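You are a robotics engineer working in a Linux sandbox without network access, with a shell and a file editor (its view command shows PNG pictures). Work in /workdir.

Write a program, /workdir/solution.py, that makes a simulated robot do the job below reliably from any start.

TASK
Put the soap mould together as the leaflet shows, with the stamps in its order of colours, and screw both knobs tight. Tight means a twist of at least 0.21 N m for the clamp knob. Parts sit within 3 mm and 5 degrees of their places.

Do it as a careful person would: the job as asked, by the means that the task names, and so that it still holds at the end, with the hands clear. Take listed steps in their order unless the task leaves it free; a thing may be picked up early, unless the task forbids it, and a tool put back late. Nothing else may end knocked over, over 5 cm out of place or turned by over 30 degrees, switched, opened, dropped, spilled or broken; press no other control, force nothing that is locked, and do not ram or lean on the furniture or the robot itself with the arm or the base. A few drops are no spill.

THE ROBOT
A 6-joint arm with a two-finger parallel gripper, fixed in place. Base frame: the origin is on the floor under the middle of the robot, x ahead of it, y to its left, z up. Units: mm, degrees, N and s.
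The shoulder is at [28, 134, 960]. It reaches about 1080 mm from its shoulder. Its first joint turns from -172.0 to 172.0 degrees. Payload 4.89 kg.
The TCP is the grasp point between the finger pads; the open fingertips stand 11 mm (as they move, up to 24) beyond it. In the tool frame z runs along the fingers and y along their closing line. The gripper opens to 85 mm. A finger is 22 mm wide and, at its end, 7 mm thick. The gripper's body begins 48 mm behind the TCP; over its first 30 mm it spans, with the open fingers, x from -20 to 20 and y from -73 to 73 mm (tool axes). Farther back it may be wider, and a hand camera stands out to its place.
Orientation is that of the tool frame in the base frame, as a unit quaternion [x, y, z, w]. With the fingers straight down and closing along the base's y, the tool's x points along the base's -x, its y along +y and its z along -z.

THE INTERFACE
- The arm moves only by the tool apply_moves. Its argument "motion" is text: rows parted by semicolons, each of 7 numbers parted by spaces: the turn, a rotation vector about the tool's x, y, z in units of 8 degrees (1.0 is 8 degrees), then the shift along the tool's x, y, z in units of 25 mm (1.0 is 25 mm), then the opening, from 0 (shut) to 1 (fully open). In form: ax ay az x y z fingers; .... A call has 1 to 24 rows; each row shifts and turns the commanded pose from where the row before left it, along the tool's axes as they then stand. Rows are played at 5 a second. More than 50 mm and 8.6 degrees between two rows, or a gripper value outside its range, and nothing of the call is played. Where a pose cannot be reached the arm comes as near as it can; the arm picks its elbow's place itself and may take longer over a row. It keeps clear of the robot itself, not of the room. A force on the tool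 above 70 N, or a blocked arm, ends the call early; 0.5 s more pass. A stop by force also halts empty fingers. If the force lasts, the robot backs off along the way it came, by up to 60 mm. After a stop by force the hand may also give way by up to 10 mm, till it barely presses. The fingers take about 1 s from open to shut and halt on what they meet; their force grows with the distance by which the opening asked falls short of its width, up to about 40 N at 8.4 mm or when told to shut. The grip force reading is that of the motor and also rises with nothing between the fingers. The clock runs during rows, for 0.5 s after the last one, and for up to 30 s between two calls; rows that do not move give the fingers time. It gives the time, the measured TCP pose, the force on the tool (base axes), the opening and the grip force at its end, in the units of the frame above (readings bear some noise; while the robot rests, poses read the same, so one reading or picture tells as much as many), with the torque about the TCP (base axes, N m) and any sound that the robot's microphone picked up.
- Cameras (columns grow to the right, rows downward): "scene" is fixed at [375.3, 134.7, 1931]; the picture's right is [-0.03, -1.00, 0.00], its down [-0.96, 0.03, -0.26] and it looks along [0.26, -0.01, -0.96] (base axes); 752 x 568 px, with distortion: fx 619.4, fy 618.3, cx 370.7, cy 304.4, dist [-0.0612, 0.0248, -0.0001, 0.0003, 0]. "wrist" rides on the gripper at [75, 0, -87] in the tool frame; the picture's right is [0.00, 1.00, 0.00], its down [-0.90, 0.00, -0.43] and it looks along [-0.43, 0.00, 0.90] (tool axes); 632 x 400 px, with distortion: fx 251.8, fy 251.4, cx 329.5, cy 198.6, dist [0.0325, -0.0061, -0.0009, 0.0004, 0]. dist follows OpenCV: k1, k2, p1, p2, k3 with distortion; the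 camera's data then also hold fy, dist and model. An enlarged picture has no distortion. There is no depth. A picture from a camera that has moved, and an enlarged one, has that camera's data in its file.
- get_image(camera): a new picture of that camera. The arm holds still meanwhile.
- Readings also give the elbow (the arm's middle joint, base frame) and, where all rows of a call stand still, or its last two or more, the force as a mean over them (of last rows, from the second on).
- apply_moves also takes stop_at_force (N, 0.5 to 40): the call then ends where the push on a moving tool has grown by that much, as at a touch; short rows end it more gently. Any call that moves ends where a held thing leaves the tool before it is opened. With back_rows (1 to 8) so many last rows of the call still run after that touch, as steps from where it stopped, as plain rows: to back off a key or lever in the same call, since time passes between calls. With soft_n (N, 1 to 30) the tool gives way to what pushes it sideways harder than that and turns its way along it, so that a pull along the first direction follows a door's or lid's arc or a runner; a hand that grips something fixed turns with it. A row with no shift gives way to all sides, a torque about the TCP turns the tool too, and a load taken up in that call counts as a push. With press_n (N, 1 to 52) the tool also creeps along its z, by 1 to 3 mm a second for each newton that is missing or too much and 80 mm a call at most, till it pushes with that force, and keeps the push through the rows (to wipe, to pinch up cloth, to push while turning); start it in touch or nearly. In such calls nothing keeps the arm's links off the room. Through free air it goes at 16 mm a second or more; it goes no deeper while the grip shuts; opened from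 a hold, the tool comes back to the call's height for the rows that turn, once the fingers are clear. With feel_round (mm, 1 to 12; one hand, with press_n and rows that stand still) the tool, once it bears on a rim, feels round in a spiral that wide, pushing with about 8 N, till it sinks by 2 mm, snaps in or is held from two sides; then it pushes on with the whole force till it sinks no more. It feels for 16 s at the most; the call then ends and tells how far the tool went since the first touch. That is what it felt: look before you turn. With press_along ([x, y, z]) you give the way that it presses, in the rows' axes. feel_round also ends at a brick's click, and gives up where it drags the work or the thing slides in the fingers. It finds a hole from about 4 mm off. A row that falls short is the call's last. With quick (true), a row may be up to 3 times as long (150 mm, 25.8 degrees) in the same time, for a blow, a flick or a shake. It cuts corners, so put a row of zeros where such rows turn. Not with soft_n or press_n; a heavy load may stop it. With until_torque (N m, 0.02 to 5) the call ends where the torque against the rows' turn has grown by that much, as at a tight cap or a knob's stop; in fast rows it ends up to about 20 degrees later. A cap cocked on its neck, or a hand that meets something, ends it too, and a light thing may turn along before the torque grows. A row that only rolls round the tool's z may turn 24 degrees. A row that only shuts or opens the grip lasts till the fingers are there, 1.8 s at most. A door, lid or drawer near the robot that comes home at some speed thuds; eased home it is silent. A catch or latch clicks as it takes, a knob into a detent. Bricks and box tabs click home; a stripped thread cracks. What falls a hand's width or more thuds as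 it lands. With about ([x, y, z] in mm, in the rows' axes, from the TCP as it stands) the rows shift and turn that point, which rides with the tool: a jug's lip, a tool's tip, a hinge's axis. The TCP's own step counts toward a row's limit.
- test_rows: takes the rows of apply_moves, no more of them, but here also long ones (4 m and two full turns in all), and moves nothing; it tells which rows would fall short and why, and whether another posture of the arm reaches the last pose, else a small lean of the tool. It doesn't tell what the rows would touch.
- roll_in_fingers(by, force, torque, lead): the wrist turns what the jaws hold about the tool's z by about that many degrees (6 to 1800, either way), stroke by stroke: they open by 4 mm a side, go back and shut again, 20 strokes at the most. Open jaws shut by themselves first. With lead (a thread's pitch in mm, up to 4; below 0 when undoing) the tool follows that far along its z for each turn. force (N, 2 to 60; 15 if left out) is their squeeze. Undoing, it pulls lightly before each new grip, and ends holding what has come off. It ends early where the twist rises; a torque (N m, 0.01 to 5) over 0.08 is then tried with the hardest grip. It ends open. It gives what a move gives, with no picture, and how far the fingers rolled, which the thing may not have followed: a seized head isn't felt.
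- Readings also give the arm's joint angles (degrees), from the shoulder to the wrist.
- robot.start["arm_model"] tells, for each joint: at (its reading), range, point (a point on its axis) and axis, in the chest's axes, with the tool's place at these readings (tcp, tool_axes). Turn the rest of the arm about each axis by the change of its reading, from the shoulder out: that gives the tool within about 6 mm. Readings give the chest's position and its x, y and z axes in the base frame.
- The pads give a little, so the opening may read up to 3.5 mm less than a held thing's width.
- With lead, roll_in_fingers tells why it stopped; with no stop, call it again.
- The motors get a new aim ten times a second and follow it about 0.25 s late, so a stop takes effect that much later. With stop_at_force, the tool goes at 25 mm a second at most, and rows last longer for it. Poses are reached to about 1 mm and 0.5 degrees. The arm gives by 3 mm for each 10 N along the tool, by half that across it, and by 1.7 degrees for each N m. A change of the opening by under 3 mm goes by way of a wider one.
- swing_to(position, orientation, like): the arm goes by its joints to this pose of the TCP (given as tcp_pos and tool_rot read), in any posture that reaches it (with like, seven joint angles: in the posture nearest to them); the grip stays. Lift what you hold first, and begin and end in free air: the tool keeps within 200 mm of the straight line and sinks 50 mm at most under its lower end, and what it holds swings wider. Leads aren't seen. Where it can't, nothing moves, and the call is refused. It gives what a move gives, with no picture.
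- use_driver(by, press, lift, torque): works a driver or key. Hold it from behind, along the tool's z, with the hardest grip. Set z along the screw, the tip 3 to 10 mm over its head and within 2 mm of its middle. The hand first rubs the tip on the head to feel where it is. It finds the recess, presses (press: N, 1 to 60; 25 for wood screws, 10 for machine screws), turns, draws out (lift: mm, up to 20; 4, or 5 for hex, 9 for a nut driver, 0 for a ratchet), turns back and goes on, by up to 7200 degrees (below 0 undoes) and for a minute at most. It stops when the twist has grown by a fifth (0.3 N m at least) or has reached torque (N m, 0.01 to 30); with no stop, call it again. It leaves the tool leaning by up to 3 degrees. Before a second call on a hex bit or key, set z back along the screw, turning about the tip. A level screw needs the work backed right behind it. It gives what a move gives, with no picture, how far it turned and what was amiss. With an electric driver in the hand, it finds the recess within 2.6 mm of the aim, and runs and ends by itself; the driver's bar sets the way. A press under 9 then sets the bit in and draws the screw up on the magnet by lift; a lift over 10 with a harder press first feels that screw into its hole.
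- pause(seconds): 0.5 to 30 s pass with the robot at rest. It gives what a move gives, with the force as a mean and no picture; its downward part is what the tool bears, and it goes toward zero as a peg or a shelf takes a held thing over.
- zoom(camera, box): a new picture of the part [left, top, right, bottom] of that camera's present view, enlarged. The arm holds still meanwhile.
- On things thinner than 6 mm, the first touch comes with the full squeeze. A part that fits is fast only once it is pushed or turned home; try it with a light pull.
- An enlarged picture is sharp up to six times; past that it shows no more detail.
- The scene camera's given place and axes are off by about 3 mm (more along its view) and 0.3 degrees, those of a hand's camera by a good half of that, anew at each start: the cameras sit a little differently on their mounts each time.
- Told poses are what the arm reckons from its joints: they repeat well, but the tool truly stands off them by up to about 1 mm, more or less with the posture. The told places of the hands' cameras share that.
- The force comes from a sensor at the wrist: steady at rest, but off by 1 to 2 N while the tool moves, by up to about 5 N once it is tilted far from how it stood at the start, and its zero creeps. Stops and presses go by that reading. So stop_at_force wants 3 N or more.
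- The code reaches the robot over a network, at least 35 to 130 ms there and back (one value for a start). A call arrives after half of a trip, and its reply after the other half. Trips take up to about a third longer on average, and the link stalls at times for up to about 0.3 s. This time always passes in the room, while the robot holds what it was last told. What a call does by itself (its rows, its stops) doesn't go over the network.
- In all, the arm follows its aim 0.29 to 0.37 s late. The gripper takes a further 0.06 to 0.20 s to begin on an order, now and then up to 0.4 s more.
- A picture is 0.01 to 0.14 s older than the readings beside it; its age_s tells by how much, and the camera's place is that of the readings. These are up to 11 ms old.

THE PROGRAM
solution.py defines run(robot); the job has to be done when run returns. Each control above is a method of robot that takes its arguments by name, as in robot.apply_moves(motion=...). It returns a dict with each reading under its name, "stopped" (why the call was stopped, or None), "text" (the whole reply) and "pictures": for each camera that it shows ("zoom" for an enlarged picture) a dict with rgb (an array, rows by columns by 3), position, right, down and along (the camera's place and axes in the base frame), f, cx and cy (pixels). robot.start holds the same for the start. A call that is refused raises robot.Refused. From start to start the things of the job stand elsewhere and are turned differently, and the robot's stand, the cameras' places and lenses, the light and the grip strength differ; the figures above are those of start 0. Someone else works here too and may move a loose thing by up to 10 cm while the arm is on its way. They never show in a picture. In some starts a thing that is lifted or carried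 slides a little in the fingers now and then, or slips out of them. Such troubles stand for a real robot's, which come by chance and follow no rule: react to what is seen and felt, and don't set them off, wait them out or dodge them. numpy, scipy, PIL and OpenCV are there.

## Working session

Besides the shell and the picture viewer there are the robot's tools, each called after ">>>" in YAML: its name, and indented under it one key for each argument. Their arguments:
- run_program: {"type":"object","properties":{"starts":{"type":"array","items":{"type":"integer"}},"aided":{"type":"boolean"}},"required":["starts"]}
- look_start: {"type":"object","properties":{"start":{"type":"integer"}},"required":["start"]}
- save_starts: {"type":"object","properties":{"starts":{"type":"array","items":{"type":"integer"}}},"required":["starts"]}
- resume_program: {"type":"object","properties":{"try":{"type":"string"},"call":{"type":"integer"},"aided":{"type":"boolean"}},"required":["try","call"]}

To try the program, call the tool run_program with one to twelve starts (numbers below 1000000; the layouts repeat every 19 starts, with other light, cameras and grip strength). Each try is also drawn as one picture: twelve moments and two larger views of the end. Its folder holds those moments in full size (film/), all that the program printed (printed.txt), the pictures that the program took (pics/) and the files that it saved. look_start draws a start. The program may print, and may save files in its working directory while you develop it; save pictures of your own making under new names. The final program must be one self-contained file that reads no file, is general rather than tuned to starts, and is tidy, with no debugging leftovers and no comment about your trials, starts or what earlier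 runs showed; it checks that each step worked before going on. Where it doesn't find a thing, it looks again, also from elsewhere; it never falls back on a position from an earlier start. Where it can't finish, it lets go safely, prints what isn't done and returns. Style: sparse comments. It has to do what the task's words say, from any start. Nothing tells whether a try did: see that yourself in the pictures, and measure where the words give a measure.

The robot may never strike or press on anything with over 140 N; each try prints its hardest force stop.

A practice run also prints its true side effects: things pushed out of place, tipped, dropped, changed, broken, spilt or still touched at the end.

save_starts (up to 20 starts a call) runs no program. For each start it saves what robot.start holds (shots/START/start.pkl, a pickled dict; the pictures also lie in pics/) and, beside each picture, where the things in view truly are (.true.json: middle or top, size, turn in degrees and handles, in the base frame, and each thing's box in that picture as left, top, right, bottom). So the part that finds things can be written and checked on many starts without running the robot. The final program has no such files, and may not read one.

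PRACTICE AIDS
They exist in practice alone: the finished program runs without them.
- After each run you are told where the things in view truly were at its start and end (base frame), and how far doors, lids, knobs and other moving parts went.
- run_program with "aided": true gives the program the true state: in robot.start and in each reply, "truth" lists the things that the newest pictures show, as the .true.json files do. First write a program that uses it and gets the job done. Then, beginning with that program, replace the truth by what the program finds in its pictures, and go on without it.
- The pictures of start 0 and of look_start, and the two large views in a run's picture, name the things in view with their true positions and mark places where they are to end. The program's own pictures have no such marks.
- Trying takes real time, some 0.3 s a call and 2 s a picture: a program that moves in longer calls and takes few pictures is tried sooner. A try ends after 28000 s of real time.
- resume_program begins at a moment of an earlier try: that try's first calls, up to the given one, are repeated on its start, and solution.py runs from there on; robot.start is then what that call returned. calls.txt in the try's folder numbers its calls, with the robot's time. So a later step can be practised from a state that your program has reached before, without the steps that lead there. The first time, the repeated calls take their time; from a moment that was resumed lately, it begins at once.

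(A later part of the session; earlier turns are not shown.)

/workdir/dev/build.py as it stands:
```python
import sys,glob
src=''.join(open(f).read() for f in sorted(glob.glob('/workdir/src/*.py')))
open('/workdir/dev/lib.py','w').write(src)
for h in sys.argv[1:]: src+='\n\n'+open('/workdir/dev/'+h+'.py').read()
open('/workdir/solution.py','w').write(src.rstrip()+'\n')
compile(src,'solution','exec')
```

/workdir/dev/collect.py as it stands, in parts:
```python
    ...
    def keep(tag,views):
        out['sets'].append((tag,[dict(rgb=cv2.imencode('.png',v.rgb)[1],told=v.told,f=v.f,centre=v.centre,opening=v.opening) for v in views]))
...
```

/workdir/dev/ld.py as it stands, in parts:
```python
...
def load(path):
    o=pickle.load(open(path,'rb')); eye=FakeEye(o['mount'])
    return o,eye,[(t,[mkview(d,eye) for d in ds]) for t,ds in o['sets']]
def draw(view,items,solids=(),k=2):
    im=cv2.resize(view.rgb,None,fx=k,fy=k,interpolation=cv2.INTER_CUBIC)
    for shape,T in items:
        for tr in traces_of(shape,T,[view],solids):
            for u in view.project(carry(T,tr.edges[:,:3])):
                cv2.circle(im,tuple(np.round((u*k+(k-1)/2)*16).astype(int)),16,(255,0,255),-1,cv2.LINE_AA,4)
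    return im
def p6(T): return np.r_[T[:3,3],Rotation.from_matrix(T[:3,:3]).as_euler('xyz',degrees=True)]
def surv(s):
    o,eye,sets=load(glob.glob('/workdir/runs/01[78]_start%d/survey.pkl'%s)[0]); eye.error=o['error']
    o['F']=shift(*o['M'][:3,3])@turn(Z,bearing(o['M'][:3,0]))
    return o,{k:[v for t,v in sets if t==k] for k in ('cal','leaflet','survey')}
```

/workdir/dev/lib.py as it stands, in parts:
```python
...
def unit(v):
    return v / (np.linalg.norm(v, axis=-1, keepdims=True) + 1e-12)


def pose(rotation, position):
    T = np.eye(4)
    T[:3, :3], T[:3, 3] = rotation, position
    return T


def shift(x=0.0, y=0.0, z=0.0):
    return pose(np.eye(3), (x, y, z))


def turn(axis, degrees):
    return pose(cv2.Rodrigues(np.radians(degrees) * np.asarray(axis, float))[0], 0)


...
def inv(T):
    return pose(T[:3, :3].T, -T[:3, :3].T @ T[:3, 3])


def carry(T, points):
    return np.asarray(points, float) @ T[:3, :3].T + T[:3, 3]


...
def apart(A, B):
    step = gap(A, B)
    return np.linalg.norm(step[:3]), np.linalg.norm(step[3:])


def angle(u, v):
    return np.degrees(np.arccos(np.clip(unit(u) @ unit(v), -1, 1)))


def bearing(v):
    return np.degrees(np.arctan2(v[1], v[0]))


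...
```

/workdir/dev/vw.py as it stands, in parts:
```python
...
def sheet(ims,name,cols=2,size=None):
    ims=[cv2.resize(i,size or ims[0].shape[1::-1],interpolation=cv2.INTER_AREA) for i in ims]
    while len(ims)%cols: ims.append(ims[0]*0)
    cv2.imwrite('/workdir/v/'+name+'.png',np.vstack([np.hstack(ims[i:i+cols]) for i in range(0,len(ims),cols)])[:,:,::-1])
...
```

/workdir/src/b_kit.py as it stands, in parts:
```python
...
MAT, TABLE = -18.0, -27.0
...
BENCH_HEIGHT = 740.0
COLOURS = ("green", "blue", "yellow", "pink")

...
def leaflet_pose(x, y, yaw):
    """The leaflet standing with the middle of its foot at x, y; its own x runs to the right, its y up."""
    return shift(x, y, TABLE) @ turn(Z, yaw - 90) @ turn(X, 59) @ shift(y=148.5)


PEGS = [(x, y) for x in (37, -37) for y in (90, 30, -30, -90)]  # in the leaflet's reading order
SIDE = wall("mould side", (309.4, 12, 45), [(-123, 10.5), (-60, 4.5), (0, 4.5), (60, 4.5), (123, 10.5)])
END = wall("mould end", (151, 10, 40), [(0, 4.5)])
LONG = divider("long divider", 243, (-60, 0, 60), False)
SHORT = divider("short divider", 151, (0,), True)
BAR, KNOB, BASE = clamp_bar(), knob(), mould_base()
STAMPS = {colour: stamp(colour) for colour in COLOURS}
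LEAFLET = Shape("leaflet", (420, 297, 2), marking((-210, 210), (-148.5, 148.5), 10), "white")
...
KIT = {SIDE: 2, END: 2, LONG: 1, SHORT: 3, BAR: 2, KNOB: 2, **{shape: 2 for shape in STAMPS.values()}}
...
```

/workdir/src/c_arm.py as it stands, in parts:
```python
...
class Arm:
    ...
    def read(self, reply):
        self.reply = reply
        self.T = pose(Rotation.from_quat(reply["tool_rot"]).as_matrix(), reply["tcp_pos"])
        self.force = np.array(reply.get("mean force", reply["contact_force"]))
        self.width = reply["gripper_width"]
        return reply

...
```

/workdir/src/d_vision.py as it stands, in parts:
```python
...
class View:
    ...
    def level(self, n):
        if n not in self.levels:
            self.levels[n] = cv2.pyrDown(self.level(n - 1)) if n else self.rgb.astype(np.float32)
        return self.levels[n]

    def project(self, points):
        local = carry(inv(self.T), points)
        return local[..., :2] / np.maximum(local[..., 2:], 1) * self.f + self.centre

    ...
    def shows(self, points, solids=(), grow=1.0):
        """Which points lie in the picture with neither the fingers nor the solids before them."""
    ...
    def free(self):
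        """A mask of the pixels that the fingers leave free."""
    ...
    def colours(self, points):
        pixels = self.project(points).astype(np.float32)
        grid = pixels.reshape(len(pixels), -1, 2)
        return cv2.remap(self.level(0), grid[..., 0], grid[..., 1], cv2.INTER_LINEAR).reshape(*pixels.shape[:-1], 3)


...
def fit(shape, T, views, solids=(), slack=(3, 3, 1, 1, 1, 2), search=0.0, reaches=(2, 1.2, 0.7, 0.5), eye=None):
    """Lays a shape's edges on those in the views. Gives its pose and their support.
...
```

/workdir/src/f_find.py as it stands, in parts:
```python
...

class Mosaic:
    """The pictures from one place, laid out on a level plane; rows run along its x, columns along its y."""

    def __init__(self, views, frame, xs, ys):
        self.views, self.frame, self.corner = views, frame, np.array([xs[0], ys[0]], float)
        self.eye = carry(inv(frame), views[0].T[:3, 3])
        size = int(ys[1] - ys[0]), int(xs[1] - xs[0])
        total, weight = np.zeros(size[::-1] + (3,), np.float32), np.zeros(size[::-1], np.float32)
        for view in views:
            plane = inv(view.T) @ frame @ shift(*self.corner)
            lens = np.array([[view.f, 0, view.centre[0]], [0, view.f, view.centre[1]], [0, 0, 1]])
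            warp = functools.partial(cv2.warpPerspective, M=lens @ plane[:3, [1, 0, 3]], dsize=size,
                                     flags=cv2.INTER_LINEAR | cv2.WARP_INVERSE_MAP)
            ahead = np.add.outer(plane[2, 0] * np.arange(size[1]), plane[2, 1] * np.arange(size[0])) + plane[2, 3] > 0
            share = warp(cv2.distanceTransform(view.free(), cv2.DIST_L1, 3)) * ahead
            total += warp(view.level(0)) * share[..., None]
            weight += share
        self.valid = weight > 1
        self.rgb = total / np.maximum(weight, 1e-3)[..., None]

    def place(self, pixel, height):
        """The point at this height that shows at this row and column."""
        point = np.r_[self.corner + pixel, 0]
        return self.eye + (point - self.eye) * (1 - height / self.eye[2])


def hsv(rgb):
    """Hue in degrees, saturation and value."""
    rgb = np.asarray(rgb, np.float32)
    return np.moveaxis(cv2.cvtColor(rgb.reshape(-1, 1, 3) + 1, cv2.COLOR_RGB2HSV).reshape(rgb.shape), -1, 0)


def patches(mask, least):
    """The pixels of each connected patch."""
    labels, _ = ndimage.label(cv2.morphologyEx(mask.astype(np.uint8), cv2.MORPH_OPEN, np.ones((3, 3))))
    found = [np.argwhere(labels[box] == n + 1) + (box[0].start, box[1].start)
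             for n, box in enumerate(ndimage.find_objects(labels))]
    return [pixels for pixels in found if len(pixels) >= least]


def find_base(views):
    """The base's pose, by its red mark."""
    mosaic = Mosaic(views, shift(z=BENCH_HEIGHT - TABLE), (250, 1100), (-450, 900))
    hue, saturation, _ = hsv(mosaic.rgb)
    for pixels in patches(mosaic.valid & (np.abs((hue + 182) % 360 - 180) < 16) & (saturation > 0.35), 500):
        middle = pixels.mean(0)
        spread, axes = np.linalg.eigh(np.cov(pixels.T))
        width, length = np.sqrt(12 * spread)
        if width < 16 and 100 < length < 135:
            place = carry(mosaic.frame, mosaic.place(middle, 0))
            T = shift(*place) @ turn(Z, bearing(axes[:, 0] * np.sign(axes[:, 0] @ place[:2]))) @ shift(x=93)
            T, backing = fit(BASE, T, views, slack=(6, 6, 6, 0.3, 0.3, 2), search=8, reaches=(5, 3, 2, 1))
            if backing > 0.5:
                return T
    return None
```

View /workdir/v/b.png

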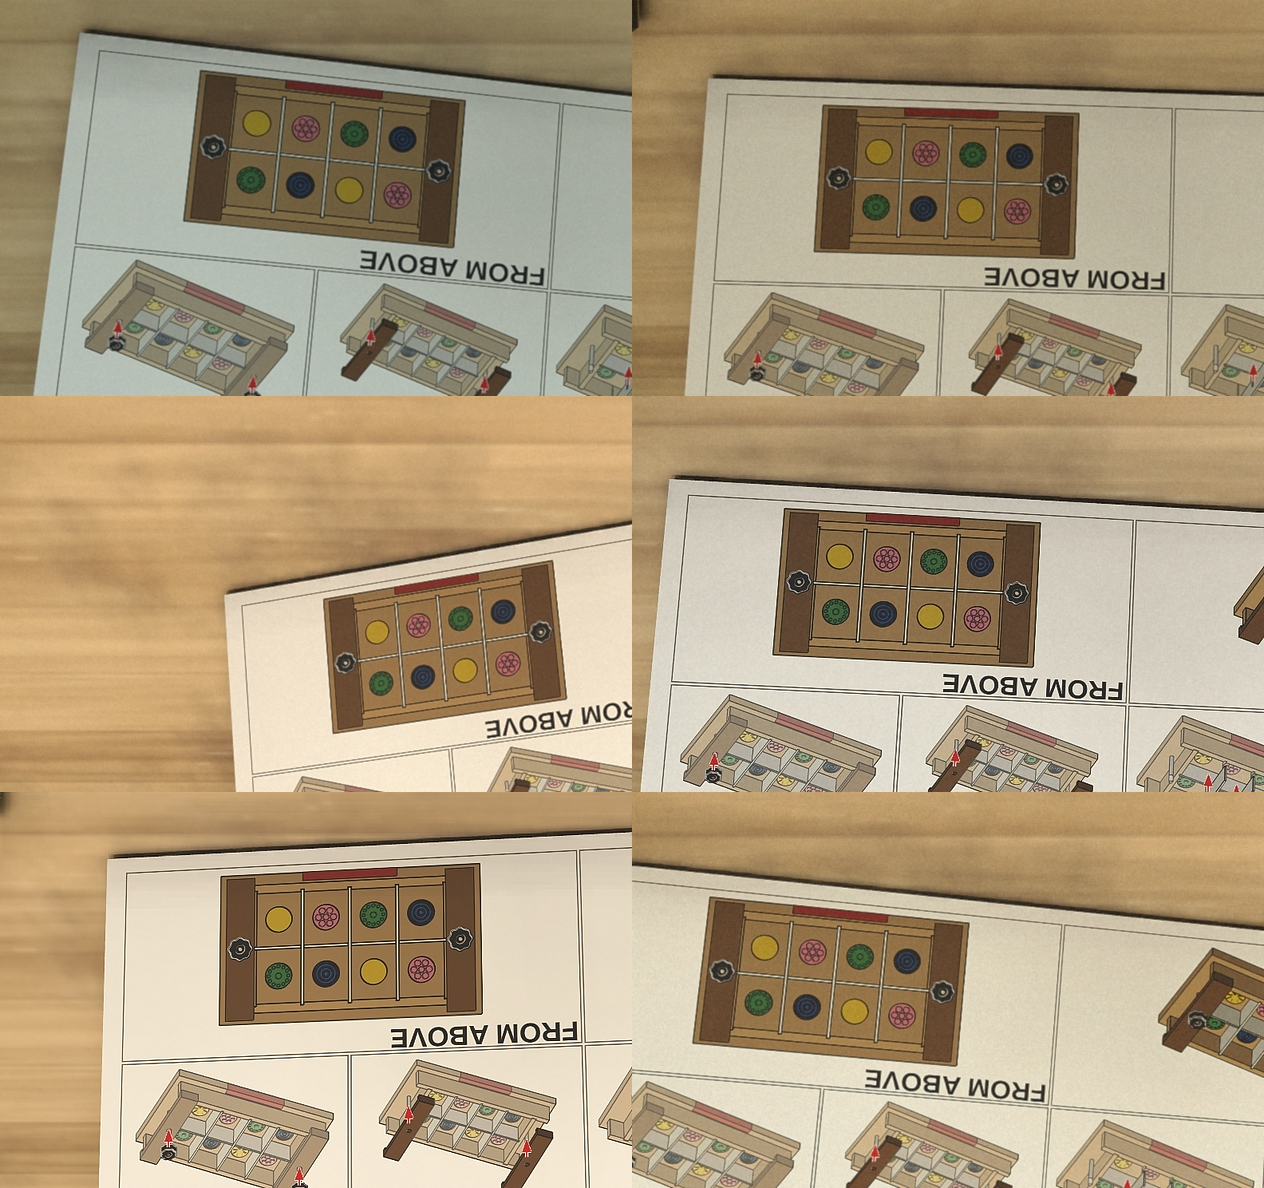

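```bash
cd /workdir; cat >> src/f_find.py <<'E'


def find_leaflet(view, frame):
    """The leaflet's pose, by its pale margin against the table."""
    pale = cv2.GaussianBlur(np.log((view.level(0)[..., 2] + 10) / (view.level(0)[..., 0] + 10)), (0, 0), 1.5)
    rim, outward = [], []
    for x in np.linspace(-200, 200, 16):
        rim, outward = rim + [(x, -148.5, 0)], outward + [-Y]
    for y, side in itertools.product(np.linspace(-140, 20, 10), (-1, 1)):
        rim, outward = rim + [(210 * side, y, 0)], outward + [side * X]
    places = np.array([(x, y, 0) for x in range(100, 300, 4) for y in range(-140, 140, 4)], float)
    best = -np.inf, None
    for yaw in np.arange(-24, 24, 1.5):
        lead = 0
        for step in (-10, 8):
            points = carry(leaflet_pose(0, 0, yaw), np.add(rim, step * np.array(outward))) + places[:, None]
            pixels = view.project(carry(frame, points)).astype(np.float32)
            lead = lead - np.sign(step) * cv2.remap(pale, pixels[..., 0], pixels[..., 1], cv2.INTER_LINEAR,
                                                    borderMode=cv2.BORDER_REPLICATE).mean(1)
        if lead.max() > best[0]:
            best = lead.max(), frame @ leaflet_pose(*places[lead.argmax(), :2], yaw)
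    T, backing = fit(LEAFLET, best[1], [view], slack=(6, 6, 6, 1, 2, 2), reaches=(7, 4, 2.5, 1.5))
    return T if backing > 0.5 else None


def read_plan(view, leaflet):
    """The paper's colour, and the stamps' colours peg by peg, from the panel that shows the mould from above."""
    xs, ys = np.arange(10, 195, 0.5), np.arange(-62, -140, -0.5)
    panel = view.colours(carry(leaflet, np.stack(np.broadcast_arrays(xs, ys[:, None], 0), -1)))
    white = np.percentile(panel, 80, axis=(0, 1))
    hue, saturation, value = hsv(panel / white * 200)
    found = patches(ndimage.binary_fill_holes((saturation > 0.3) & (value > 25)), 8000)
    if len(found) != 1:
        return None
    low, high = np.percentile(found[0], [0.5, 99.5], axis=0)
    red = found[0][(np.abs((hue + 182) % 360 - 180) < 12)[tuple(found[0].T)] & (saturation > 0.55)[tuple(found[0].T)]]
    if len(red) < 100:
        return None
    way = np.sign(np.median(red[:, 0]) - (low + high)[0] / 2)
    hues = []
    for peg in PEGS:
        row, column = np.rint((low + high) / 2 - way * (high - low) * peg / BASE.size[:2]).astype(int)
        hues.append(hsv(np.mean(panel[row - 5:row + 6, column - 5:column + 6] / white * 200, axis=(0, 1)))[0])
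    order = [min(HUES, key=lambda colour: abs((h - HUES[colour] + 180) % 360 - 180)) for h in hues]
    print(np.round(hues), low, high)
    return (white, order) if all(order.count(colour) == KIT[STAMPS[colour]] for colour in HUES) else None
E
python - <<'E'
import re
p='/workdir/src/b_kit.py'; s=open(p).read()
s=s.replace('COLOURS = ("green", "blue", "yellow", "pink")','HUES = {"green": 128, "blue": 218, "yellow": 50, "pink": 338}').replace('for colour in COLOURS','for colour in HUES')
open(p,'w').write(s)
E
python dev/build.py; cat > dev/t1.py <<'E'
from ld import *
ims=[];W={}
for s in range(19,38):
    o,d=surv(s); v=d['leaflet'][0]; t=time.time()
    T=find_leaflet(v[0],o['F'])
    if T is None: print(s,'none'); continue
    L=inv(o['F'])@T; r=read_plan(v[1],T); W[s]=(T,r and r[0])
    print(s,carry(L,(0,-148.5,0)),p6(L)[3:],fit(LEAFLET,T,v[:1],reaches=(1,))[1].round(2),r and (r[0],''.join(c[0] for c in r[1])),round(time.time()-t,1))
    ims.append(draw(v[0],[(LEAFLET,T)]))
vw.sheet(ims[:12],'a',4,(395,250)); pickle.dump(W,open('dev/leaf.pkl','wb'))
E
./py dev/t1.py
```

```text
[350.  47. 220. 128. 221. 127. 349.  47.] [15. 68.] [149. 294.]
19 [168.4    1.19 -20.86] [ 59.93   0.1  -97.15] 0.78 (array([170.92, 177.51, 167.67], dtype=float32), 'pybgbgpy') 1.2
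[350.  46. 222. 123. 223. 124. 351.  47.] [ 9. 68.] [144. 294.]
20 [173.07 -17.82 -23.32] [ 60.11   0.02 -92.73] 0.83 (array([213.09, 197.1 , 170.  ], dtype=float32), 'pybgbgpy') 1.1
[350.  46. 221. 126. 221. 125. 350.  47.] [10. 67.] [146. 294.]
21 [153.    23.36 -22.57] [ 59.98  -0.08 -92.78] 0.81 (array([223.  , 208.69, 187.25], dtype=float32), 'pybgbgpy') 1.0
[352.  47. 222. 124. 222. 124. 350.  47.] [15. 67.] [149. 294.]
22 [175.34  -4.9  -21.15] [ 59.93   0.19 -92.08] 0.81 (array([188.66, 181.84, 159.54], dtype=float32), 'pybgbgpy') 1.2
[351.  47. 221. 125. 221. 124. 351.  47.] [14. 64.] [149. 292.]
23 [176.66  10.53 -21.88] [ 59.93   0.53 -89.63] 0.72 (array([197.86, 191.9 , 169.  ], dtype=float32), 'pybgbgpy') 1.1
[351.  46. 221. 125. 222. 125. 351.  46.] [ 8. 68.] [143. 294.]
24 [173.09  38.62 -23.36] [ 60.04  -0.11 -80.79] 0.8 (array([188.89, 181.  , 165.01], dtype=float32), 'pybgbgpy') 1.3
[350.  47. 222. 125. 223. 124. 350.  47.] [14. 65.] [148. 293.]
25 [185.27  35.1  -21.64] [ 59.92   0.37 -78.04] 0.75 (array([241.03, 225.33, 200.83], dtype=float32), 'pybgbgpy') 1.3
[351.  47. 222. 124. 222. 123. 351.  47.] [15. 67.] [150. 294.]
26 [156.76  26.54 -20.83] [ 60.01   0.03 -93.78] 0.79 (array([224.47, 205.58, 175.14], dtype=float32), 'pybgbgpy') 1.0
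[350.  47. 221. 127. 220. 127. 349.  47.] [11. 71.] [145. 296.]
27 [140.77 -28.07 -22.56] [ 59.97  -0.44 -91.74] 0.76 (array([187.65, 186.75, 172.29], dtype=float32), 'pybgbgpy') 1.1
[349.  47. 220. 127. 221. 127. 349.  47.] [13. 64.] [149. 293.]
28 [184.35 -24.98 -21.83] [ 59.96   0.46 -92.76] 0.78 (array([213.63, 207.93, 194.34], dtype=float32), 'pybgbgpy') 1.1
[351.  47. 222. 124. 222. 123. 351.  47.] [12. 65.] [148. 294.]
29 [182.35 -42.69 -23.7 ] [ 60.42  -0.43 -85.83] 0.8 (array([198.94, 180.42, 155.01], dtype=float32), 'pybgbgpy') 1.0
[352.  47. 224. 121. 223. 121. 351.  47.] [ 8. 72.] [143. 296.]
30 [181.24 -30.8  -23.92] [ 60.01  -0.76 -86.8 ] 0.8 (array([244.33, 223.19, 189.91], dtype=float32), 'pybgbgpy') 1.1
[350.  47. 221. 125. 221. 124. 349.  47.] [10. 67.] [146. 295.]
31 [146.13   8.96 -22.99] [ 59.86   0.08 -87.03] 0.8 (array([233.33, 220.55, 198.37], dtype=float32), 'pybgbgpy') 1.1
[352.  47. 221. 124. 222. 124. 351.  47.] [12. 69.] [147. 296.]
32 [140.39  11.82 -21.69] [ 60.01  -0.36 -90.25] 0.81 (array([217.55, 200.78, 170.15], dtype=float32), 'pybgbgpy') 1.0
[352.  45. 225. 120. 226. 120. 352.  45.] [10. 71.] [144. 296.]
33 [171.33 -36.85 -22.15] [ 60.13  -0.75 -94.51] 0.75 (array([254.83, 246.23, 207.69], dtype=float32), 'pybgbgpy') 1.0
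[351.  47. 224. 123. 224. 123. 350.  47.] [15. 67.] [150. 294.]
34 [183.6  -59.78 -21.28] [ 59.87   0.08 -96.71] 0.78 (array([224.9 , 215.55, 190.74], dtype=float32), 'pybgbgpy') 0.9
[350.  47. 222. 126. 222. 124. 350.  47.] [13. 63.] [149. 293.]
35 [189.08  35.05 -25.5 ] [ 59.37   0.25 -99.31] 0.6 (array([218.48, 218.78, 210.64], dtype=float32), 'pybgbgpy') 1.1
[ 47.  32.  34.  69. 126.  22.  34.  43.] [ 11. 107.] [149. 292.]
36 [170.04 101.23 -28.84] [ 59.56   0.68 -88.14] 0.78 None 1.1
[350.  46. 221. 125. 220. 125. 350.  46.] [18. 68.] [152. 292.]
37 [184.18  11.16 -17.22] [ 59.01  -0.94 -95.07] 0.79 (array([207.41, 204.66, 186.07], dtype=float32), 'pybgbgpy') 1.1
```

```bash
cd /workdir; python - <<'E'
p='/workdir/src/b_kit.py'; s=open(p).read()
s=s.replace('shift(x, y, TABLE) @ turn(Z, yaw - 90) @ turn(X, 59)','shift(x, y, TABLE + 5) @ turn(Z, yaw - 90) @ turn(X, 60)').replace('"green": 128, "blue": 218, "yellow": 50, "pink": 338','"green": 125, "blue": 220, "yellow": 47, "pink": 348')
open(p,'w').write(s)
p='/workdir/src/f_find.py'; s=open(p).read()
s=s.replace("    print(np.round(hues), low, high)\n","")
open(p,'w').write(s)
E
python dev/build.py; cat > dev/t2.py <<'E'
from ld import *
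import collections
W={};C=collections.defaultdict(list)
for s in range(19,38):
    o,d=surv(s); v=d['leaflet'][0]
    T=find_leaflet(v[0],o['F']); r=read_plan(v[1],T) or read_plan(v[0],T); W[s]=(T,r[0]); w=r[0]
    dz=o['M'][2,3]-767
    items=[(t['name'],np.array(t['centre'][:2]+[t['foot_top_z'][1]+dz])) for t in o['truth'] if t['tilt']==0]
    items+=[('mat',carry(o['F'],(-120,-200,MAT))),('table',carry(o['F'],(140,560,TABLE))),('table',carry(o['F'],(-120,-620,TABLE))),('base',carry(o['F'],(0,0,0)))]
    for name,p in items:
        if name=='clamp bar': p=p+(0,0,0)
        for st in d['survey']:
            for vv in st:
                if vv.shows(p[None])[0] and angle(vv.T[:3,3]-p,Z)<30:
                    k=8 if 'stamp' in name or 'bar' in name else 0.5
                    c=np.median(vv.colours(p+np.array([(a,b,0) for a in np.linspace(-k,k,5) for b in np.linspace(-k,k,5)])),axis=0)
                    C[name].append(hsv(c/w*200))
pickle.dump(W,open('dev/leaf.pkl','wb'))
for k,v in C.items():
    v=np.array(v); v[:,0]=(v[:,0]+60)%360-60
    print('%-14s'%k,len(v),'h',np.percentile(v[:,0],[1,10,50,90,99]).round(),'s',np.percentile(v[:,1],[1,10,50,90,99]),'v',np.percentile(v[:,2],[1,10,50,90,99]).round())
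E
./py dev/t2.py
```

```text
mould side     41 h [30. 32. 34. 35. 39.] s [0.22 0.25 0.29 0.33 0.37] v [157. 168. 179. 198. 223.]
clamp bar      59 h [20. 23. 25. 27. 28.] s [0.21 0.23 0.39 0.43 0.46] v [ 80. 108. 130. 152. 173.]
mould end      94 h [31. 34. 35. 37. 43.] s [0.15 0.26 0.34 0.47 0.74] v [ 41.  62. 174. 199. 213.]
long divider   45 h [ 21.  45. 141. 212. 223.] s [0.01 0.02 0.03 0.09 0.13] v [ 42.  52.  85. 101. 135.]
short divider  118 h [ 71.  83. 198. 217. 237.] s [0.01 0.01 0.03 0.08 0.11] v [ 53. 135. 205. 235. 257.]
flower stamp   33 h [-37. -24. -19. -15. -14.] s [0.2  0.27 0.33 0.36 0.39] v [154. 167. 187. 221. 236.]
star stamp     28 h [46. 48. 49. 52. 55.] s [0.52 0.55 0.66 0.7  0.73] v [160. 171. 199. 222. 235.]
ring stamp     55 h [219. 220. 221. 221. 222.] s [0.49 0.5  0.55 0.61 0.65] v [105. 115. 150. 179. 198.]
pearl stamp    61 h [123. 128. 132. 135. 136.] s [0.32 0.34 0.37 0.41 0.45] v [ 94. 111. 138. 154. 171.]
mat            77 h [147. 200. 207. 215. 235.] s [0.04 0.09 0.11 0.13 0.52] v [ 57.  80. 105. 127. 171.]
table          20 h [32. 35. 36. 38. 39.] s [0.31 0.32 0.34 0.35 0.37] v [138. 140. 148. 155. 158.]
base           54 h [31. 34. 35. 37. 41.] s [0.19 0.24 0.31 0.34 0.35] v [168. 179. 202. 217. 236.]
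```

```bash
cd /workdir; python - <<'E'
p='/workdir/src/f_find.py'; s=open(p).read()
a=s.index('class Mosaic'); b=s.index('def hsv')
s=s[:a]+'''class Mosaic:
    """The pictures from one place, laid out on a level plane; rows run along its x, columns along its y."""

    def __init__(self, views, frame, xs, ys, grain=1.0):
        self.plane = frame @ shift(xs[0], ys[0]) @ np.diag([grain, grain, 1, 1])
        size = int((ys[1] - ys[0]) / grain), int((xs[1] - xs[0]) / grain)
        total, weight = np.zeros(size[::-1] + (3,), np.float32), np.zeros(size[::-1], np.float32)
        for view in views:
            plane = inv(view.T) @ self.plane
            lens = np.array([[view.f, 0, view.centre[0]], [0, view.f, view.centre[1]], [0, 0, 1]])
            warp = functools.partial(cv2.warpPerspective, M=lens @ plane[:3, [1, 0, 3]], dsize=size,
                                     flags=cv2.INTER_LINEAR | cv2.WARP_INVERSE_MAP)
            ahead = np.add.outer(plane[2, 0] * np.arange(size[1]), plane[2, 1] * np.arange(size[0])) + plane[2, 3] > 0
            share = warp(cv2.distanceTransform(view.free(), cv2.DIST_L1, 3)) * ahead
            blur = max(0.1, 0.4 * grain * view.f / abs(carry(inv(frame), view.T[:3, 3])[2]))
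            total += warp(cv2.GaussianBlur(view.level(0), (0, 0), blur)) * share[..., None]
            weight += share
        self.valid = weight > 1
        self.rgb = total / np.maximum(weight, 1e-3)[..., None]

    def place(self, pixel):
        return carry(self.plane, (*pixel, 0))

    def grain_of_edges(self):
        """Each pixel's edge as a vector at twice its normal's angle, at most 1 long."""
        logs = np.log(self.rgb + 25)
        down, across = (cv2.Scharr(logs, cv2.CV_32F, dx, 1 - dx, scale=1 / 32) for dx in (0, 1))
        field = np.dstack([(down ** 2 - across ** 2).sum(2), 2 * (down * across).sum(2)])
        inside = cv2.erode(self.valid.astype(np.uint8), np.ones((3, 3)))
        return field * (inside / (np.linalg.norm(field, axis=2) + 0.06 ** 2))[..., None]


'''+s[b:]
s=s.replace("carry(mosaic.frame, mosaic.place(middle, 0))","mosaic.place(middle)")
s+='''

def looks_like(material, rgb):
    hue, saturation, value = hsv(rgb)
    (h0, h1), (s0, s1), (v0, v1) = MATERIALS[material]
    return ((hue - h0) % 360 <= h1 - h0) & (s0 <= saturation) & (saturation <= s1) & (v0 <= value) & (value <= v1)


class Survey:
    """Pictures of a stretch of the table from several places, searched for the outlines of parts."""
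    GRAIN = 1.5

    def __init__(self, stations, frame, xs, ys, white):
        self.stations, self.frame, self.xs, self.ys, self.white = stations, frame, xs, ys, white
        self.layers = {}

    def layer(self, height):
        """The mosaics at about this height, their mean edges, and how many of them show each pixel."""
        height = 5 * round(height / 5)
        if height not in self.layers:
            mosaics = [Mosaic(views, self.frame @ shift(z=height), self.xs, self.ys, self.GRAIN) for views in self.stations]
            count = np.maximum(sum(mosaic.valid.astype(np.float32) for mosaic in mosaics), 1)
            self.layers[height] = mosaics, sum(mosaic.grain_of_edges() for mosaic in mosaics) / count[..., None], count
        return self.layers[height]

    def share(self, material, height):
        mosaics, _, count = self.layer(height)
        return sum((looks_like(material, m.rgb * (200 / self.white)) & m.valid).astype(np.float32) for m in mosaics) / count

    def discs(self, shape, height, least=0.45):
        """Scores and places of round patches of the shape's colour."""
        reach = int(0.45 * shape.size[0] / self.GRAIN)
        kernel = cv2.getStructuringElement(cv2.MORPH_ELLIPSE, (2 * reach + 1,) * 2).astype(np.float32)
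        score = cv2.GaussianBlur(cv2.filter2D(self.share(shape.material, height), -1, kernel / kernel.sum()), (0, 0), 2)
        peaks = np.argwhere((score > least) & (score == ndimage.maximum_filter(score, 2 * reach + 1)))
        return [(score[tuple(peak)], self.layer(height)[0][0].place(peak)) for peak in peaks]

    def rectangles(self, material, length, width, height, least=0.2):
        """Scores and poses of level rectangles of this size and colour."""
        mosaics, edges, _ = self.layer(height)
        long, short = length / self.GRAIN, width / self.GRAIN
        maps = np.dstack([edges, self.share(material, height)]).astype(np.float32)
        side = int(np.hypot(*maps.shape[:2]))
        found = []
        for yaw in np.arange(0, 180, min(2, 360 / length)):
            along, across = turn(Z, yaw)[:2, :2].T
            origin = np.array(maps.shape[:2]) / 2 - side / 2 * (along + across)
            turned = cv2.warpAffine(maps, np.c_[across, along, origin][::-1], (side, side),
                                    flags=cv2.INTER_LINEAR | cv2.WARP_INVERSE_MAP)
            crosswise = turned[..., 0] * np.cos(np.radians(2 * yaw)) + turned[..., 1] * np.sin(np.radians(2 * yaw))
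            flanks = np.maximum(cv2.blur(-crosswise, (1, int(long))), 0)
            heads = np.maximum(cv2.blur(crosswise, (max(int(short), 2), 2)), 0) + 0.1
            colour = cv2.blur(turned[..., 2], (max(int(short) - 2, 1), int(long)))
            a, b = round(short / 2), round(long / 2)
            score = (np.cbrt(np.roll(flanks, a, 1) * np.roll(flanks, round(short) - 2 * round(short) + a, 1)
                             * np.sqrt(np.roll(heads, b, 0) * np.roll(heads, -b, 0))) * np.minimum(colour / 0.6, 1))
            for peak in np.argwhere((score > least) & (score == cv2.dilate(score, np.ones((15, 7))))):
                place = mosaics[0].place(origin + peak[0] * along + peak[1] * across)
                found.append((score[tuple(peak)], pose((self.frame @ turn(Z, yaw))[:3, :3], place)))
        return found
'''
open(p,'w').write(s)
p='/workdir/src/b_kit.py'; s=open(p).read()
s=s.replace('''"pink": 348}
''','''"pink": 348}
MATERIALS = {  # hue, saturation and value, with the leaflet's paper at 200
    "green": ((105, 155), (0.22, 1), (40, 999)), "blue": ((205, 235), (0.36, 1), (40, 999)),
    "yellow": ((43, 62), (0.47, 1), (70, 999)), "pink": ((315, 359), (0.17, 0.55), (70, 999)),
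    "brown": ((10, 29), (0.17, 0.62), (45, 190)), "wood": ((28, 45), (0.14, 0.55), (115, 999)),
    "white": ((0, 360), (0, 0.14), (150, 999)), "black": ((0, 360), (0, 0.5), (0, 62))}
''')
open(p,'w').write(s)
E
python dev/build.py; cat > dev/t3.py <<'E'
from ld import *
W=pickle.load(open('dev/leaf.pkl','rb'))
for s in map(int,sys.argv[1:]):
    o,d=surv(s); F=o['F']; S=Survey(d['survey'],F,(-290,330),(-665,665),W[s][1]); t=time.time()
    for sh in list(STAMPS.values())+[KNOB]:
        print(sh.name,[(round(float(a),2),*carry(inv(F),p)[:2].round().astype(int).tolist()) for a,p in sorted(S.discs(sh,-15),key=lambda c:-c[0])][:6])
    print(time.time()-t)
    for sh,w,h in ((SIDE,12,25),(END,10,15),(END,10,20),(END,40,-15),(BAR,36,0),(BAR,36,-5),(LONG,4,20),(SHORT,4,20)):
        t=time.time(); c=sorted(S.rectangles(sh.material,sh.size[0],w,h),key=lambda c:-c[0]); keep=[]
        for a,T in c:
            if all(apart(T,K)[0]>8 for _,K in keep): keep.append((a,T))
        print(sh.name,w,h,len(c),round(time.time()-t,1),[(round(float(a),2),*p6(inv(F)@T)[[0,1,5]].round().astype(int).tolist()) for a,T in keep[:6]])
    print([(t['name'][-5:],*carry(inv(F),t['centre'])[:2].round().astype(int).tolist(),t['yaw']) for t in o['truth']])
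E
./py dev/t3.py 19 22
```

```text
green stamp [(0.92, 202, -306), (0.92, -95, -521)]
blue stamp [(0.96, -215, -297), (0.95, -236, -384)]
yellow stamp [(0.95, -164, -548), (0.94, 100, -218)]
pink stamp [(0.95, -14, -272), (0.93, -212, -240)]
knob [(0.65, 52, -294), (0.5, -72, -201), (0.5, -206, -665)]
1.8632726669311523
mould side 12 25 1707 33.1 [(0.76, -127, -15, 88), (0.75, -200, 2, 90), (0.5, -128, -38, 88), (0.47, -200, -21, 91), (0.47, -200, -46, 90), (0.46, -200, 21, 91)]
mould end 10 15 1909 39.6 [(0.56, -89, 504, 54), (0.56, -200, 87, 90), (0.55, -200, -84, 90), (0.51, -127, -101, 88), (0.5, -123, 68, 90), (0.49, 41, 418, 94)]
mould end 10 20 1975 35.7 [(0.72, 39, 420, 94), (0.56, -200, 84, 90), (0.56, -200, -82, 90), (0.54, -91, 502, 54), (0.53, -123, 67, 88), (0.52, -127, -98, 88)]
mould end 40 -15 734 11.9 [(0.43, -92, 107, 90), (0.42, 97, 105, 90), (0.41, -179, 584, 90), (0.39, 97, -105, 90), (0.39, -257, -285, 90), (0.39, -257, 320, 90)]
clamp bar 36 0 98 6.7 [(0.84, 1, -349, 0), (0.57, 82, -459, 45), (0.42, 1, -336, 0), (0.4, 37, -349, 0), (0.38, 47, -350, 179), (0.37, 14, -349, 177)]
clamp bar 36 -5 104 6.3 [(0.76, 85, -462, 43), (0.6, 2, -355, 0), (0.42, 2, -347, 6), (0.42, 19, -355, 0), (0.42, 79, -456, 37), (0.39, 74, -450, 43)]
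long divider 4 20 319 8.3 [(0.62, -59, 303, 0), (0.5, -21, 419, 179), (0.5, -119, 303, 0), (0.5, -16, 341, 0), (0.48, 4, 303, 0), (0.45, -28, 303, 0)]
short divider 4 20 429 7.8 [(0.61, -62, 419, 0), (0.58, 17, 303, 0), (0.57, -58, 341, 0), (0.57, -107, 303, 0), (0.56, -57, 380, 2), (0.55, -42, 303, 0)]
[(' side', -126, -18, 89.0), ('d end', -88, 502, 55.0), ('p bar', 0, -351, -90.0), (' side', -200, -1, -90.0), ('d end', 38, 417, 94.0), ('p bar', 85, -464, 134.0), ('vider', -60, 301, 0.0), ('vider', -60, 340, 0.0), ('vider', -60, 379, 0.0), ('vider', -60, 418, 0.0), ('stamp', -14, -273, 61.0), ('stamp', -164, -552, -119.0), ('stamp', -236, -385, -43.0), ('stamp', 205, -309, -11.0), ('stamp', -214, -299, 128.0), ('stamp', -95, -525, -21.0)]
green stamp [(0.95, -221, -285), (0.91, -248, -9)]
blue stamp [(0.92, -125, -527), (0.91, -256, -152)]
yellow stamp [(0.95, -170, -417), (0.94, -32, -282)]
pink stamp [(0.94, 124, -504), (0.93, 7, -538)]
knob [(0.78, 127, -245), (0.58, 54, -231)]
1.2967796325683594
mould side 12 25 1990 35.6 [(0.71, -200, 0, 91), (0.69, -148, 0, 91), (0.47, -200, -22, 91), (0.45, -200, 29, 91), (0.45, -85, 11, 91), (0.44, -147, -26, 91)]
mould end 10 15 2031 37.6 [(0.53, -202, 84, 90), (0.52, -59, 216, 0), (0.5, -148, 84, 90), (0.49, -148, -84, 90), (0.47, -80, 84, 90), (0.45, -200, -73, 90)]
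mould end 10 20 2134 43.5 [(0.74, -59, 215, 0), (0.52, -148, 83, 90), (0.5, -200, 83, 90), (0.48, -148, -84, 90), (0.47, -198, -76, 90), (0.44, -198, -99, 92)]
mould end 40 -15 776 11.9 [(0.83, -51, 479, 176), (0.46, 27, 473, 176), (0.45, -20, 477, 176), (0.45, -74, 480, 176), (0.42, -180, 582, 90), (0.42, -128, 484, 176)]
clamp bar 36 0 131 7.1 [(0.79, 2, -417, 0), (0.57, 135, -341, 16), (0.48, 17, -417, 0), (0.47, 2, -402, 0), (0.42, -61, -416, 179), (0.38, 133, -326, 16)]
clamp bar 36 -5 130 7.1 [(0.62, 137, -343, 14), (0.55, 2, -423, 0), (0.43, 2, -415, 6), (0.4, 3, -406, 2), (0.39, 134, -329, 16), (0.39, 22, -423, 0)]
long divider 4 20 430 9.9 [(0.62, -59, 302, 0), (0.56, -17, 419, 0), (0.52, -17, 380, 0), (0.51, -18, 341, 0), (0.48, -123, 302, 179), (0.45, 1, 302, 0)]
short divider 4 20 576 9.2 [(0.63, -64, 419, 0), (0.58, -62, 380, 0), (0.56, -59, 341, 0), (0.53, -76, 302, 0), (0.52, -107, 302, 0), (0.52, 17, 302, 0)]
[(' side', -148, -2, -90.0), ('d end', -61, 213, 0.0), ('p bar', 138, -344, -77.0), (' side', -200, -3, -90.0), ('d end', -50, 478, 176.0), ('p bar', 1, -418, -90.0), ('vider', -62, 300, 0.0), ('vider', -62, 339, 0.0), ('vider', -62, 378, 0.0), ('vider', -62, 417, 0.0), ('stamp', 8, -541, -113.0), ('stamp', -171, -418, -166.0), ('stamp', -126, -531, -149.0), ('stamp', -221, -287, -8.0), ('stamp', -258, -154, -21.0), ('stamp', -249, -11, -90.0)]
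```

```bash
cd /workdir; python - <<'E'
p='/workdir/src/f_find.py'; s=open(p).read()
a=s.index('class Survey')
s=s[:a]+'''class Layer:
    """The table as the pictures from several places show it at one height: what lies at that height agrees."""
    GRAIN = 1.5

    def __init__(self, stations, frame, xs, ys, white):
        self.frame = frame
        self.mosaics = [Mosaic(views, frame, xs, ys, self.GRAIN) for views in stations]
        self.count = np.maximum(sum(mosaic.valid.astype(np.float32) for mosaic in self.mosaics), 1)
        self.edges = sum(mosaic.edge_field() for mosaic in self.mosaics) / self.count[..., None]
        self.white = white

    def share(self, material):
        return sum(looks_like(material, m.rgb * (200 / self.white)) * m.valid / self.count for m in self.mosaics)

    @functools.cached_property
    def lines(self):
        """The middles and directions of the straight edges."""
        ends = [cv2.createLineSegmentDetector().detect(np.clip(m.rgb[..., 0], 0, 255).astype(np.uint8))[0]
                for m in self.mosaics]
        ends = np.vstack([np.zeros((0, 4))] + [e.reshape(-1, 4) for e in ends if e is not None])[:, ::-1]
        lines = []
        for a, b in sorted(ends.reshape(-1, 2, 2), key=lambda ab: -np.linalg.norm(ab[0] - ab[1])):
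            if np.linalg.norm(b - a) * self.GRAIN > 35 and not any(
                    np.linalg.norm((a + b) / 2 - middle) < 40 and np.abs(np.array([a - middle, b - middle]) @ across).max() < 1.2
                    for middle, _, across in lines):
                along = unit(b - a)
                lines.append(((a + b) / 2, along, np.array([-along[1], along[0]])))
        return lines

    def discs(self, shape):
        """Scores and places of round patches of the shape's colour."""
        reach = int(0.45 * shape.size[0] / self.GRAIN)
        kernel = cv2.getStructuringElement(cv2.MORPH_ELLIPSE, (2 * reach + 1,) * 2).astype(np.float32)
        score = cv2.GaussianBlur(cv2.filter2D(self.share(shape.material), -1, kernel / kernel.sum()), (0, 0), 2)
        peaks = np.argwhere((score > 0.3) & (score == ndimage.maximum_filter(score, 2 * reach + 1)))
        return [(score[tuple(peak)], shift(*self.mosaics[0].place(peak))) for peak in peaks]

    def rectangles(self, material, length, width):
        """Scores and poses of level rectangles of this size and colour."""
        long, short = round(length / self.GRAIN), round(width / self.GRAIN)
        maps = np.dstack([self.edges, self.share(material)]).astype(np.float32)
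        size = np.array([long + 50, short + 6])
        found = []
        for middle, along, across in self.lines:
            origin = middle - size[0] * along - size[1] * across
            strip = cv2.warpAffine(maps, np.c_[across, along, origin][::-1], 2 * size[::-1],
                                   flags=cv2.INTER_LINEAR | cv2.WARP_INVERSE_MAP)
            crosswise = strip[..., :2] @ (along[0] ** 2 - along[1] ** 2, 2 * along[0] * along[1])
            flanks = np.maximum(cv2.blur(-crosswise, (1, long)), 0)
            heads = np.maximum(cv2.blur(crosswise, (short, 2)), 0) + 0.1
            colour = cv2.blur(strip[..., 2], (max(short - 2, 1), long))
            score = np.minimum(colour / 0.6, 1) * np.cbrt(
                np.roll(flanks, short // 2, 1) * np.roll(flanks, short // 2 - short, 1)
                * np.sqrt(np.roll(heads, long // 2, 0) * np.roll(heads, long // 2 - long, 0)))
            score = score[long // 2:-long // 2, short // 2:-short // 2]
            peak = np.unravel_index(score.argmax(), score.shape)
            if score[peak] > 0.25:
                place = self.mosaics[0].place(origin + (peak[0] + long // 2) * along + (peak[1] + short // 2) * across)
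                found.append((score[peak], pose((self.frame @ turn(Z, bearing(along)))[:3, :3], place)))
        return found
'''
s=s.replace('grain_of_edges','edge_field')
open(p,'w').write(s)
E
python dev/build.py; cat > dev/t3.py <<'E'
from ld import *
W=pickle.load(open('dev/leaf.pkl','rb'))
for s in map(int,sys.argv[1:]):
    o,d=surv(s); F=o['F']; t=time.time()
    L=functools.lru_cache(None)(lambda h:Layer(d['survey'],F@shift(z=h),(-290,330),(-665,665),W[s][1]))
    for sh,w,h in ((SIDE,12,25),(END,10,15),(END,10,20),(END,40,-15),(BAR,36,0),(BAR,36,-5),(LONG,4,20),(SHORT,4,20)):
        t=time.time(); c=sorted(L(h).rectangles(sh.material,sh.size[0],w),key=lambda c:-c[0]); keep=[]
        for a,T in c:
            if all(apart(T,K)[0]>8 for _,K in keep): keep.append((a,T))
        print(sh.name,w,h,len(L(h).lines),len(c),round(time.time()-t,1),[(round(float(a),2),*p6(inv(F)@T)[[0,1,5]].round().astype(int).tolist()) for a,T in keep[:4]])
E
./py dev/t3.py 19 22; python -c "import cv2;print(cv2.__version__)"
```

```text
mould side 12 25 428 126 2.5 [(0.79, -200, 0, -90), (0.76, -127, -16, 88), (0.45, -83, 10, -90), (0.43, 76, 1, -90)]
mould end 10 15 464 128 2.2 [(0.56, -92, 504, -125), (0.54, -200, 86, 90), (0.54, -200, -84, 90), (0.54, 42, 421, 94)]
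mould end 10 20 452 129 2.3 [(0.7, 40, 419, 93), (0.55, -92, 500, -125), (0.55, -123, 65, 89), (0.54, -200, 82, 90)]
mould end 40 -15 442 104 2.3 [(0.43, -92, 105, 90), (0.42, 95, 105, -90), (0.39, 97, -104, 90), (0.38, -257, 319, 90)]
clamp bar 36 0 430 29 2.1 [(0.86, -1, -350, 180), (0.59, 83, -460, 44), (0.4, -1, -334, 180), (0.36, 71, -450, -136)]
clamp bar 36 -5 439 31 2.1 [(0.8, 85, -461, 43), (0.62, 0, -355, 180), (0.39, 72, -450, -138)]
long divider 4 20 452 50 0.4 [(0.57, -59, 302, 0), (0.49, -20, 420, -180), (0.47, -16, 340, 0), (0.44, -16, 379, 0)]
short divider 4 20 452 60 0.4 [(0.66, -61, 379, 0), (0.64, -61, 417, -1), (0.6, -60, 341, -179), (0.59, 17, 302, 0)]
mould side 12 25 486 148 2.1 [(0.68, -200, -2, -90), (0.68, -149, 0, 90), (0.48, 75, 13, -90), (0.46, -85, 11, 90)]
mould end 10 15 516 163 1.6 [(0.57, -59, 216, 0), (0.52, -201, 83, 90), (0.51, -149, 84, -90), (0.48, -80, 84, 90)]
mould end 10 20 505 163 2.0 [(0.77, -60, 215, 0), (0.52, -149, 82, -90), (0.5, -201, 81, 90), (0.47, -198, -76, 90)]
mould end 40 -15 506 136 2.6 [(0.83, -50, 478, -4), (0.37, 94, -104, -90), (0.37, -256, -211, -91), (0.36, -96, 579, 90)]
clamp bar 36 0 482 36 2.2 [(0.81, 2, -417, 0), (0.58, 135, -341, -165), (0.45, 1, -402, 180), (0.37, 132, -326, 16)]
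clamp bar 36 -5 512 41 2.0 [(0.63, 136, -345, -165), (0.56, 2, -422, -180), (0.38, 133, -330, -166), (0.28, -8, -424, 0)]
long divider 4 20 505 63 0.5 [(0.58, -60, 301, 0), (0.56, -18, 418, 0), (0.51, -18, 379, 0), (0.48, -19, 340, 0)]
short divider 4 20 505 74 0.4 [(0.65, -61, 379, 0), (0.62, -61, 341, 0), (0.62, -64, 418, 0), (0.53, 16, 302, 0)]
4.12.0
```

```bash
cd /workdir; cat dev/e3.py dev/e2.py | grep -v "^ *#" | cut -c1-220 | head -60
```

```text
def run(robot):
    x=X_(robot); arm=x.arm; M=x.M
    for i,(gx,yaw,h) in enumerate(((78,90,90),(-78,-90,270))):
        H=fetch(x,SIDE,x.tp('mould side',i),270,0,18,28)
        goal=M@shift(gx,0,17.5)@turn(Z,yaw); print(p6(goal@inv(H)),arm.reaches(goal@inv(H)))
        trials(x,goal,H,SIDE,5,0); leave(x,24)
    x.save('sides'); print('CALL sides',arm.reply['clock'])
    for i,(gy,yaw,h) in enumerate(((123,180,360),(-123,0,180))):
        H=fetch(x,END,x.tp('mould end',i),h,-27,16,24)
        goal=M@shift(0,gy,20)@turn(Z,yaw); print(p6(goal@inv(H)),arm.reaches(goal@inv(H)))
        trials(x,goal,H,END,40,3,pitch=2,a=(1.5,1.8)); leave(x,20)
    x.save('ends'); print('CALL ends',arm.reply['clock'])
    H=fetch(x,LONG,x.tp('long divider'),180,-28,16,18)
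    goal=M@shift(0,0,20)@turn(Z,90); print(p6(goal@inv(H)),arm.reaches(goal@inv(H)))
    trials(x,goal,H,LONG,40,4,roll=10,pitch=1.3,a=(1.5,1.6)); leave(x,14)
    x.save('long'); print('CALL long',arm.reply['clock'])
    for i in range(3):
        H=fetch(x,SHORT,x.tp('short divider',i),180,-30,16,18)
        goal=M@shift(0,60-60*i,20); 
        trials(x,goal,H,SHORT,40,2,roll=10,pitch=2,a=(1.5,1.6)); 
        if gap(goal,arm.T@H)[2]>3:
            G=arm.T; arm.play([shift(r*np.cos(a),r*np.sin(a),-2.5)@G for r,a in zip(np.linspace(.8,1.8,12),np.arange(12)*np.pi/3)]+[raised(G,-2.5)]*2); print(' wig',gap(goal,arm.T@H),arm.force)
            arm.move(raised(G,-gap(goal,G@H)[2]-3),stride=4,stop_at_force=10,rest=2); print(' down',gap(goal,arm.T@H),arm.force,arm.reply['stopped'])
        leave(x,14)
    x.save('shorts'); print('CALL shorts',arm.reply['clock'])
import time
def tip_in(x,goal,H,size,mouth,roll=8,pitch=1.0,push=(2.5,2.5),press=3.0,rep=False):
    """goal: part pose when home; mouth: height of part above home when it meets the rim"""
    arm=x.arm; at=goal@shift(z=mouth); corner=np.array([size[0]/2,size[1]/2,-size[2]/2])
    def P(dx,dy,dz,r,p): return at@shift(dx,dy,dz)@about(corner,turn(Y,p)@turn(X,-r))@inv(H)
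    a=1.8
    arm.travel(P(-a,-a,12,roll,pitch)); 
    seq=[(-a,-a,6,1,1),(-a,-a,1,1,1),(-a,-a,-1.5,1,1),(-a,-a,-2,1,1),(0,-a,-2,1,1),(1,-a,-2,1,1),(1,-a,-2,1,.5),(1,-a,-2.5,1,0),(1,-a,-3,1,0),(1,0,-3.5,1,0),(1,1.2,-3.5,1,0),(1,1.2,-3.5,1,0),(1,1.2,-3.5,.66,0),(1,1.2,-3.
    ps=[P(dx,dy,dz,r*roll,p*pitch) for dx,dy,dz,r,p in seq]
    if rep:
        for s,p in zip(seq,ps): arm.play([p,p,p]); print(s,gap(at,arm.T@H@shift(*corner))[:3]-corner,gap(at,arm.T@H)[3:],arm.force,arm.reply['moment'])
    else: arm.play(ps)
def run(robot):
    x=X_(robot,'side'); arm=x.arm; M=x.M; H=x.d['H']; rng=np.random.default_rng(0)
    r=robot.zoom(camera='wrist',box=[0,0,300,200]); print(r.keys(), r['text'][:300])
    goal=M@shift(-78,0,17.5)@turn(Z,-90)
    tip_in(x,goal,H,SIDE.size,5,rep=True); print(gap(goal,arm.T@H)); 
    arm.move(raised(goal@inv(H),3)); arm.travel(raised(goal@inv(H),20))
    for k in range(5):
        e=rng.uniform(-1,1,6)*(1,1,.7,.3,.3,.3); g=goal@twist(e)
        for mode in ('tip','feel','wig'):
            t=time.time(); G=g@inv(H); c=arm.reply['clock']
            if mode=='tip': tip_in(x,g,H,SIDE.size,5)
            elif mode=='feel':
                arm.travel(raised(G,12)); arm.move(raised(G,5.5)); arm.play([arm.aim]*3,press_n=12,feel_round=2); tx=arm.reply['stopped']; arm.aim=arm.T
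            else:
                arm.travel(raised(G,12)); ps=[raised(G,6),raised(G,3)]+[shift(r*np.cos(a),r*np.sin(a),2)@G for r,a in zip(np.linspace(.8,2.2,17),np.arange(17)*np.pi/3)]+[raised(G,-2)]*4
                arm.play(ps)
            print(mode,e,'->',gap(goal,arm.T@H),arm.force,round(time.time()-t,1),round(arm.reply['clock']-c,1),tx if mode=='feel' else '')
            arm.move(raised(arm.T,3),raised(arm.T,8)); arm.travel(raised(goal@inv(H),20))
    H2=x.inhand(SIDE,H)
```

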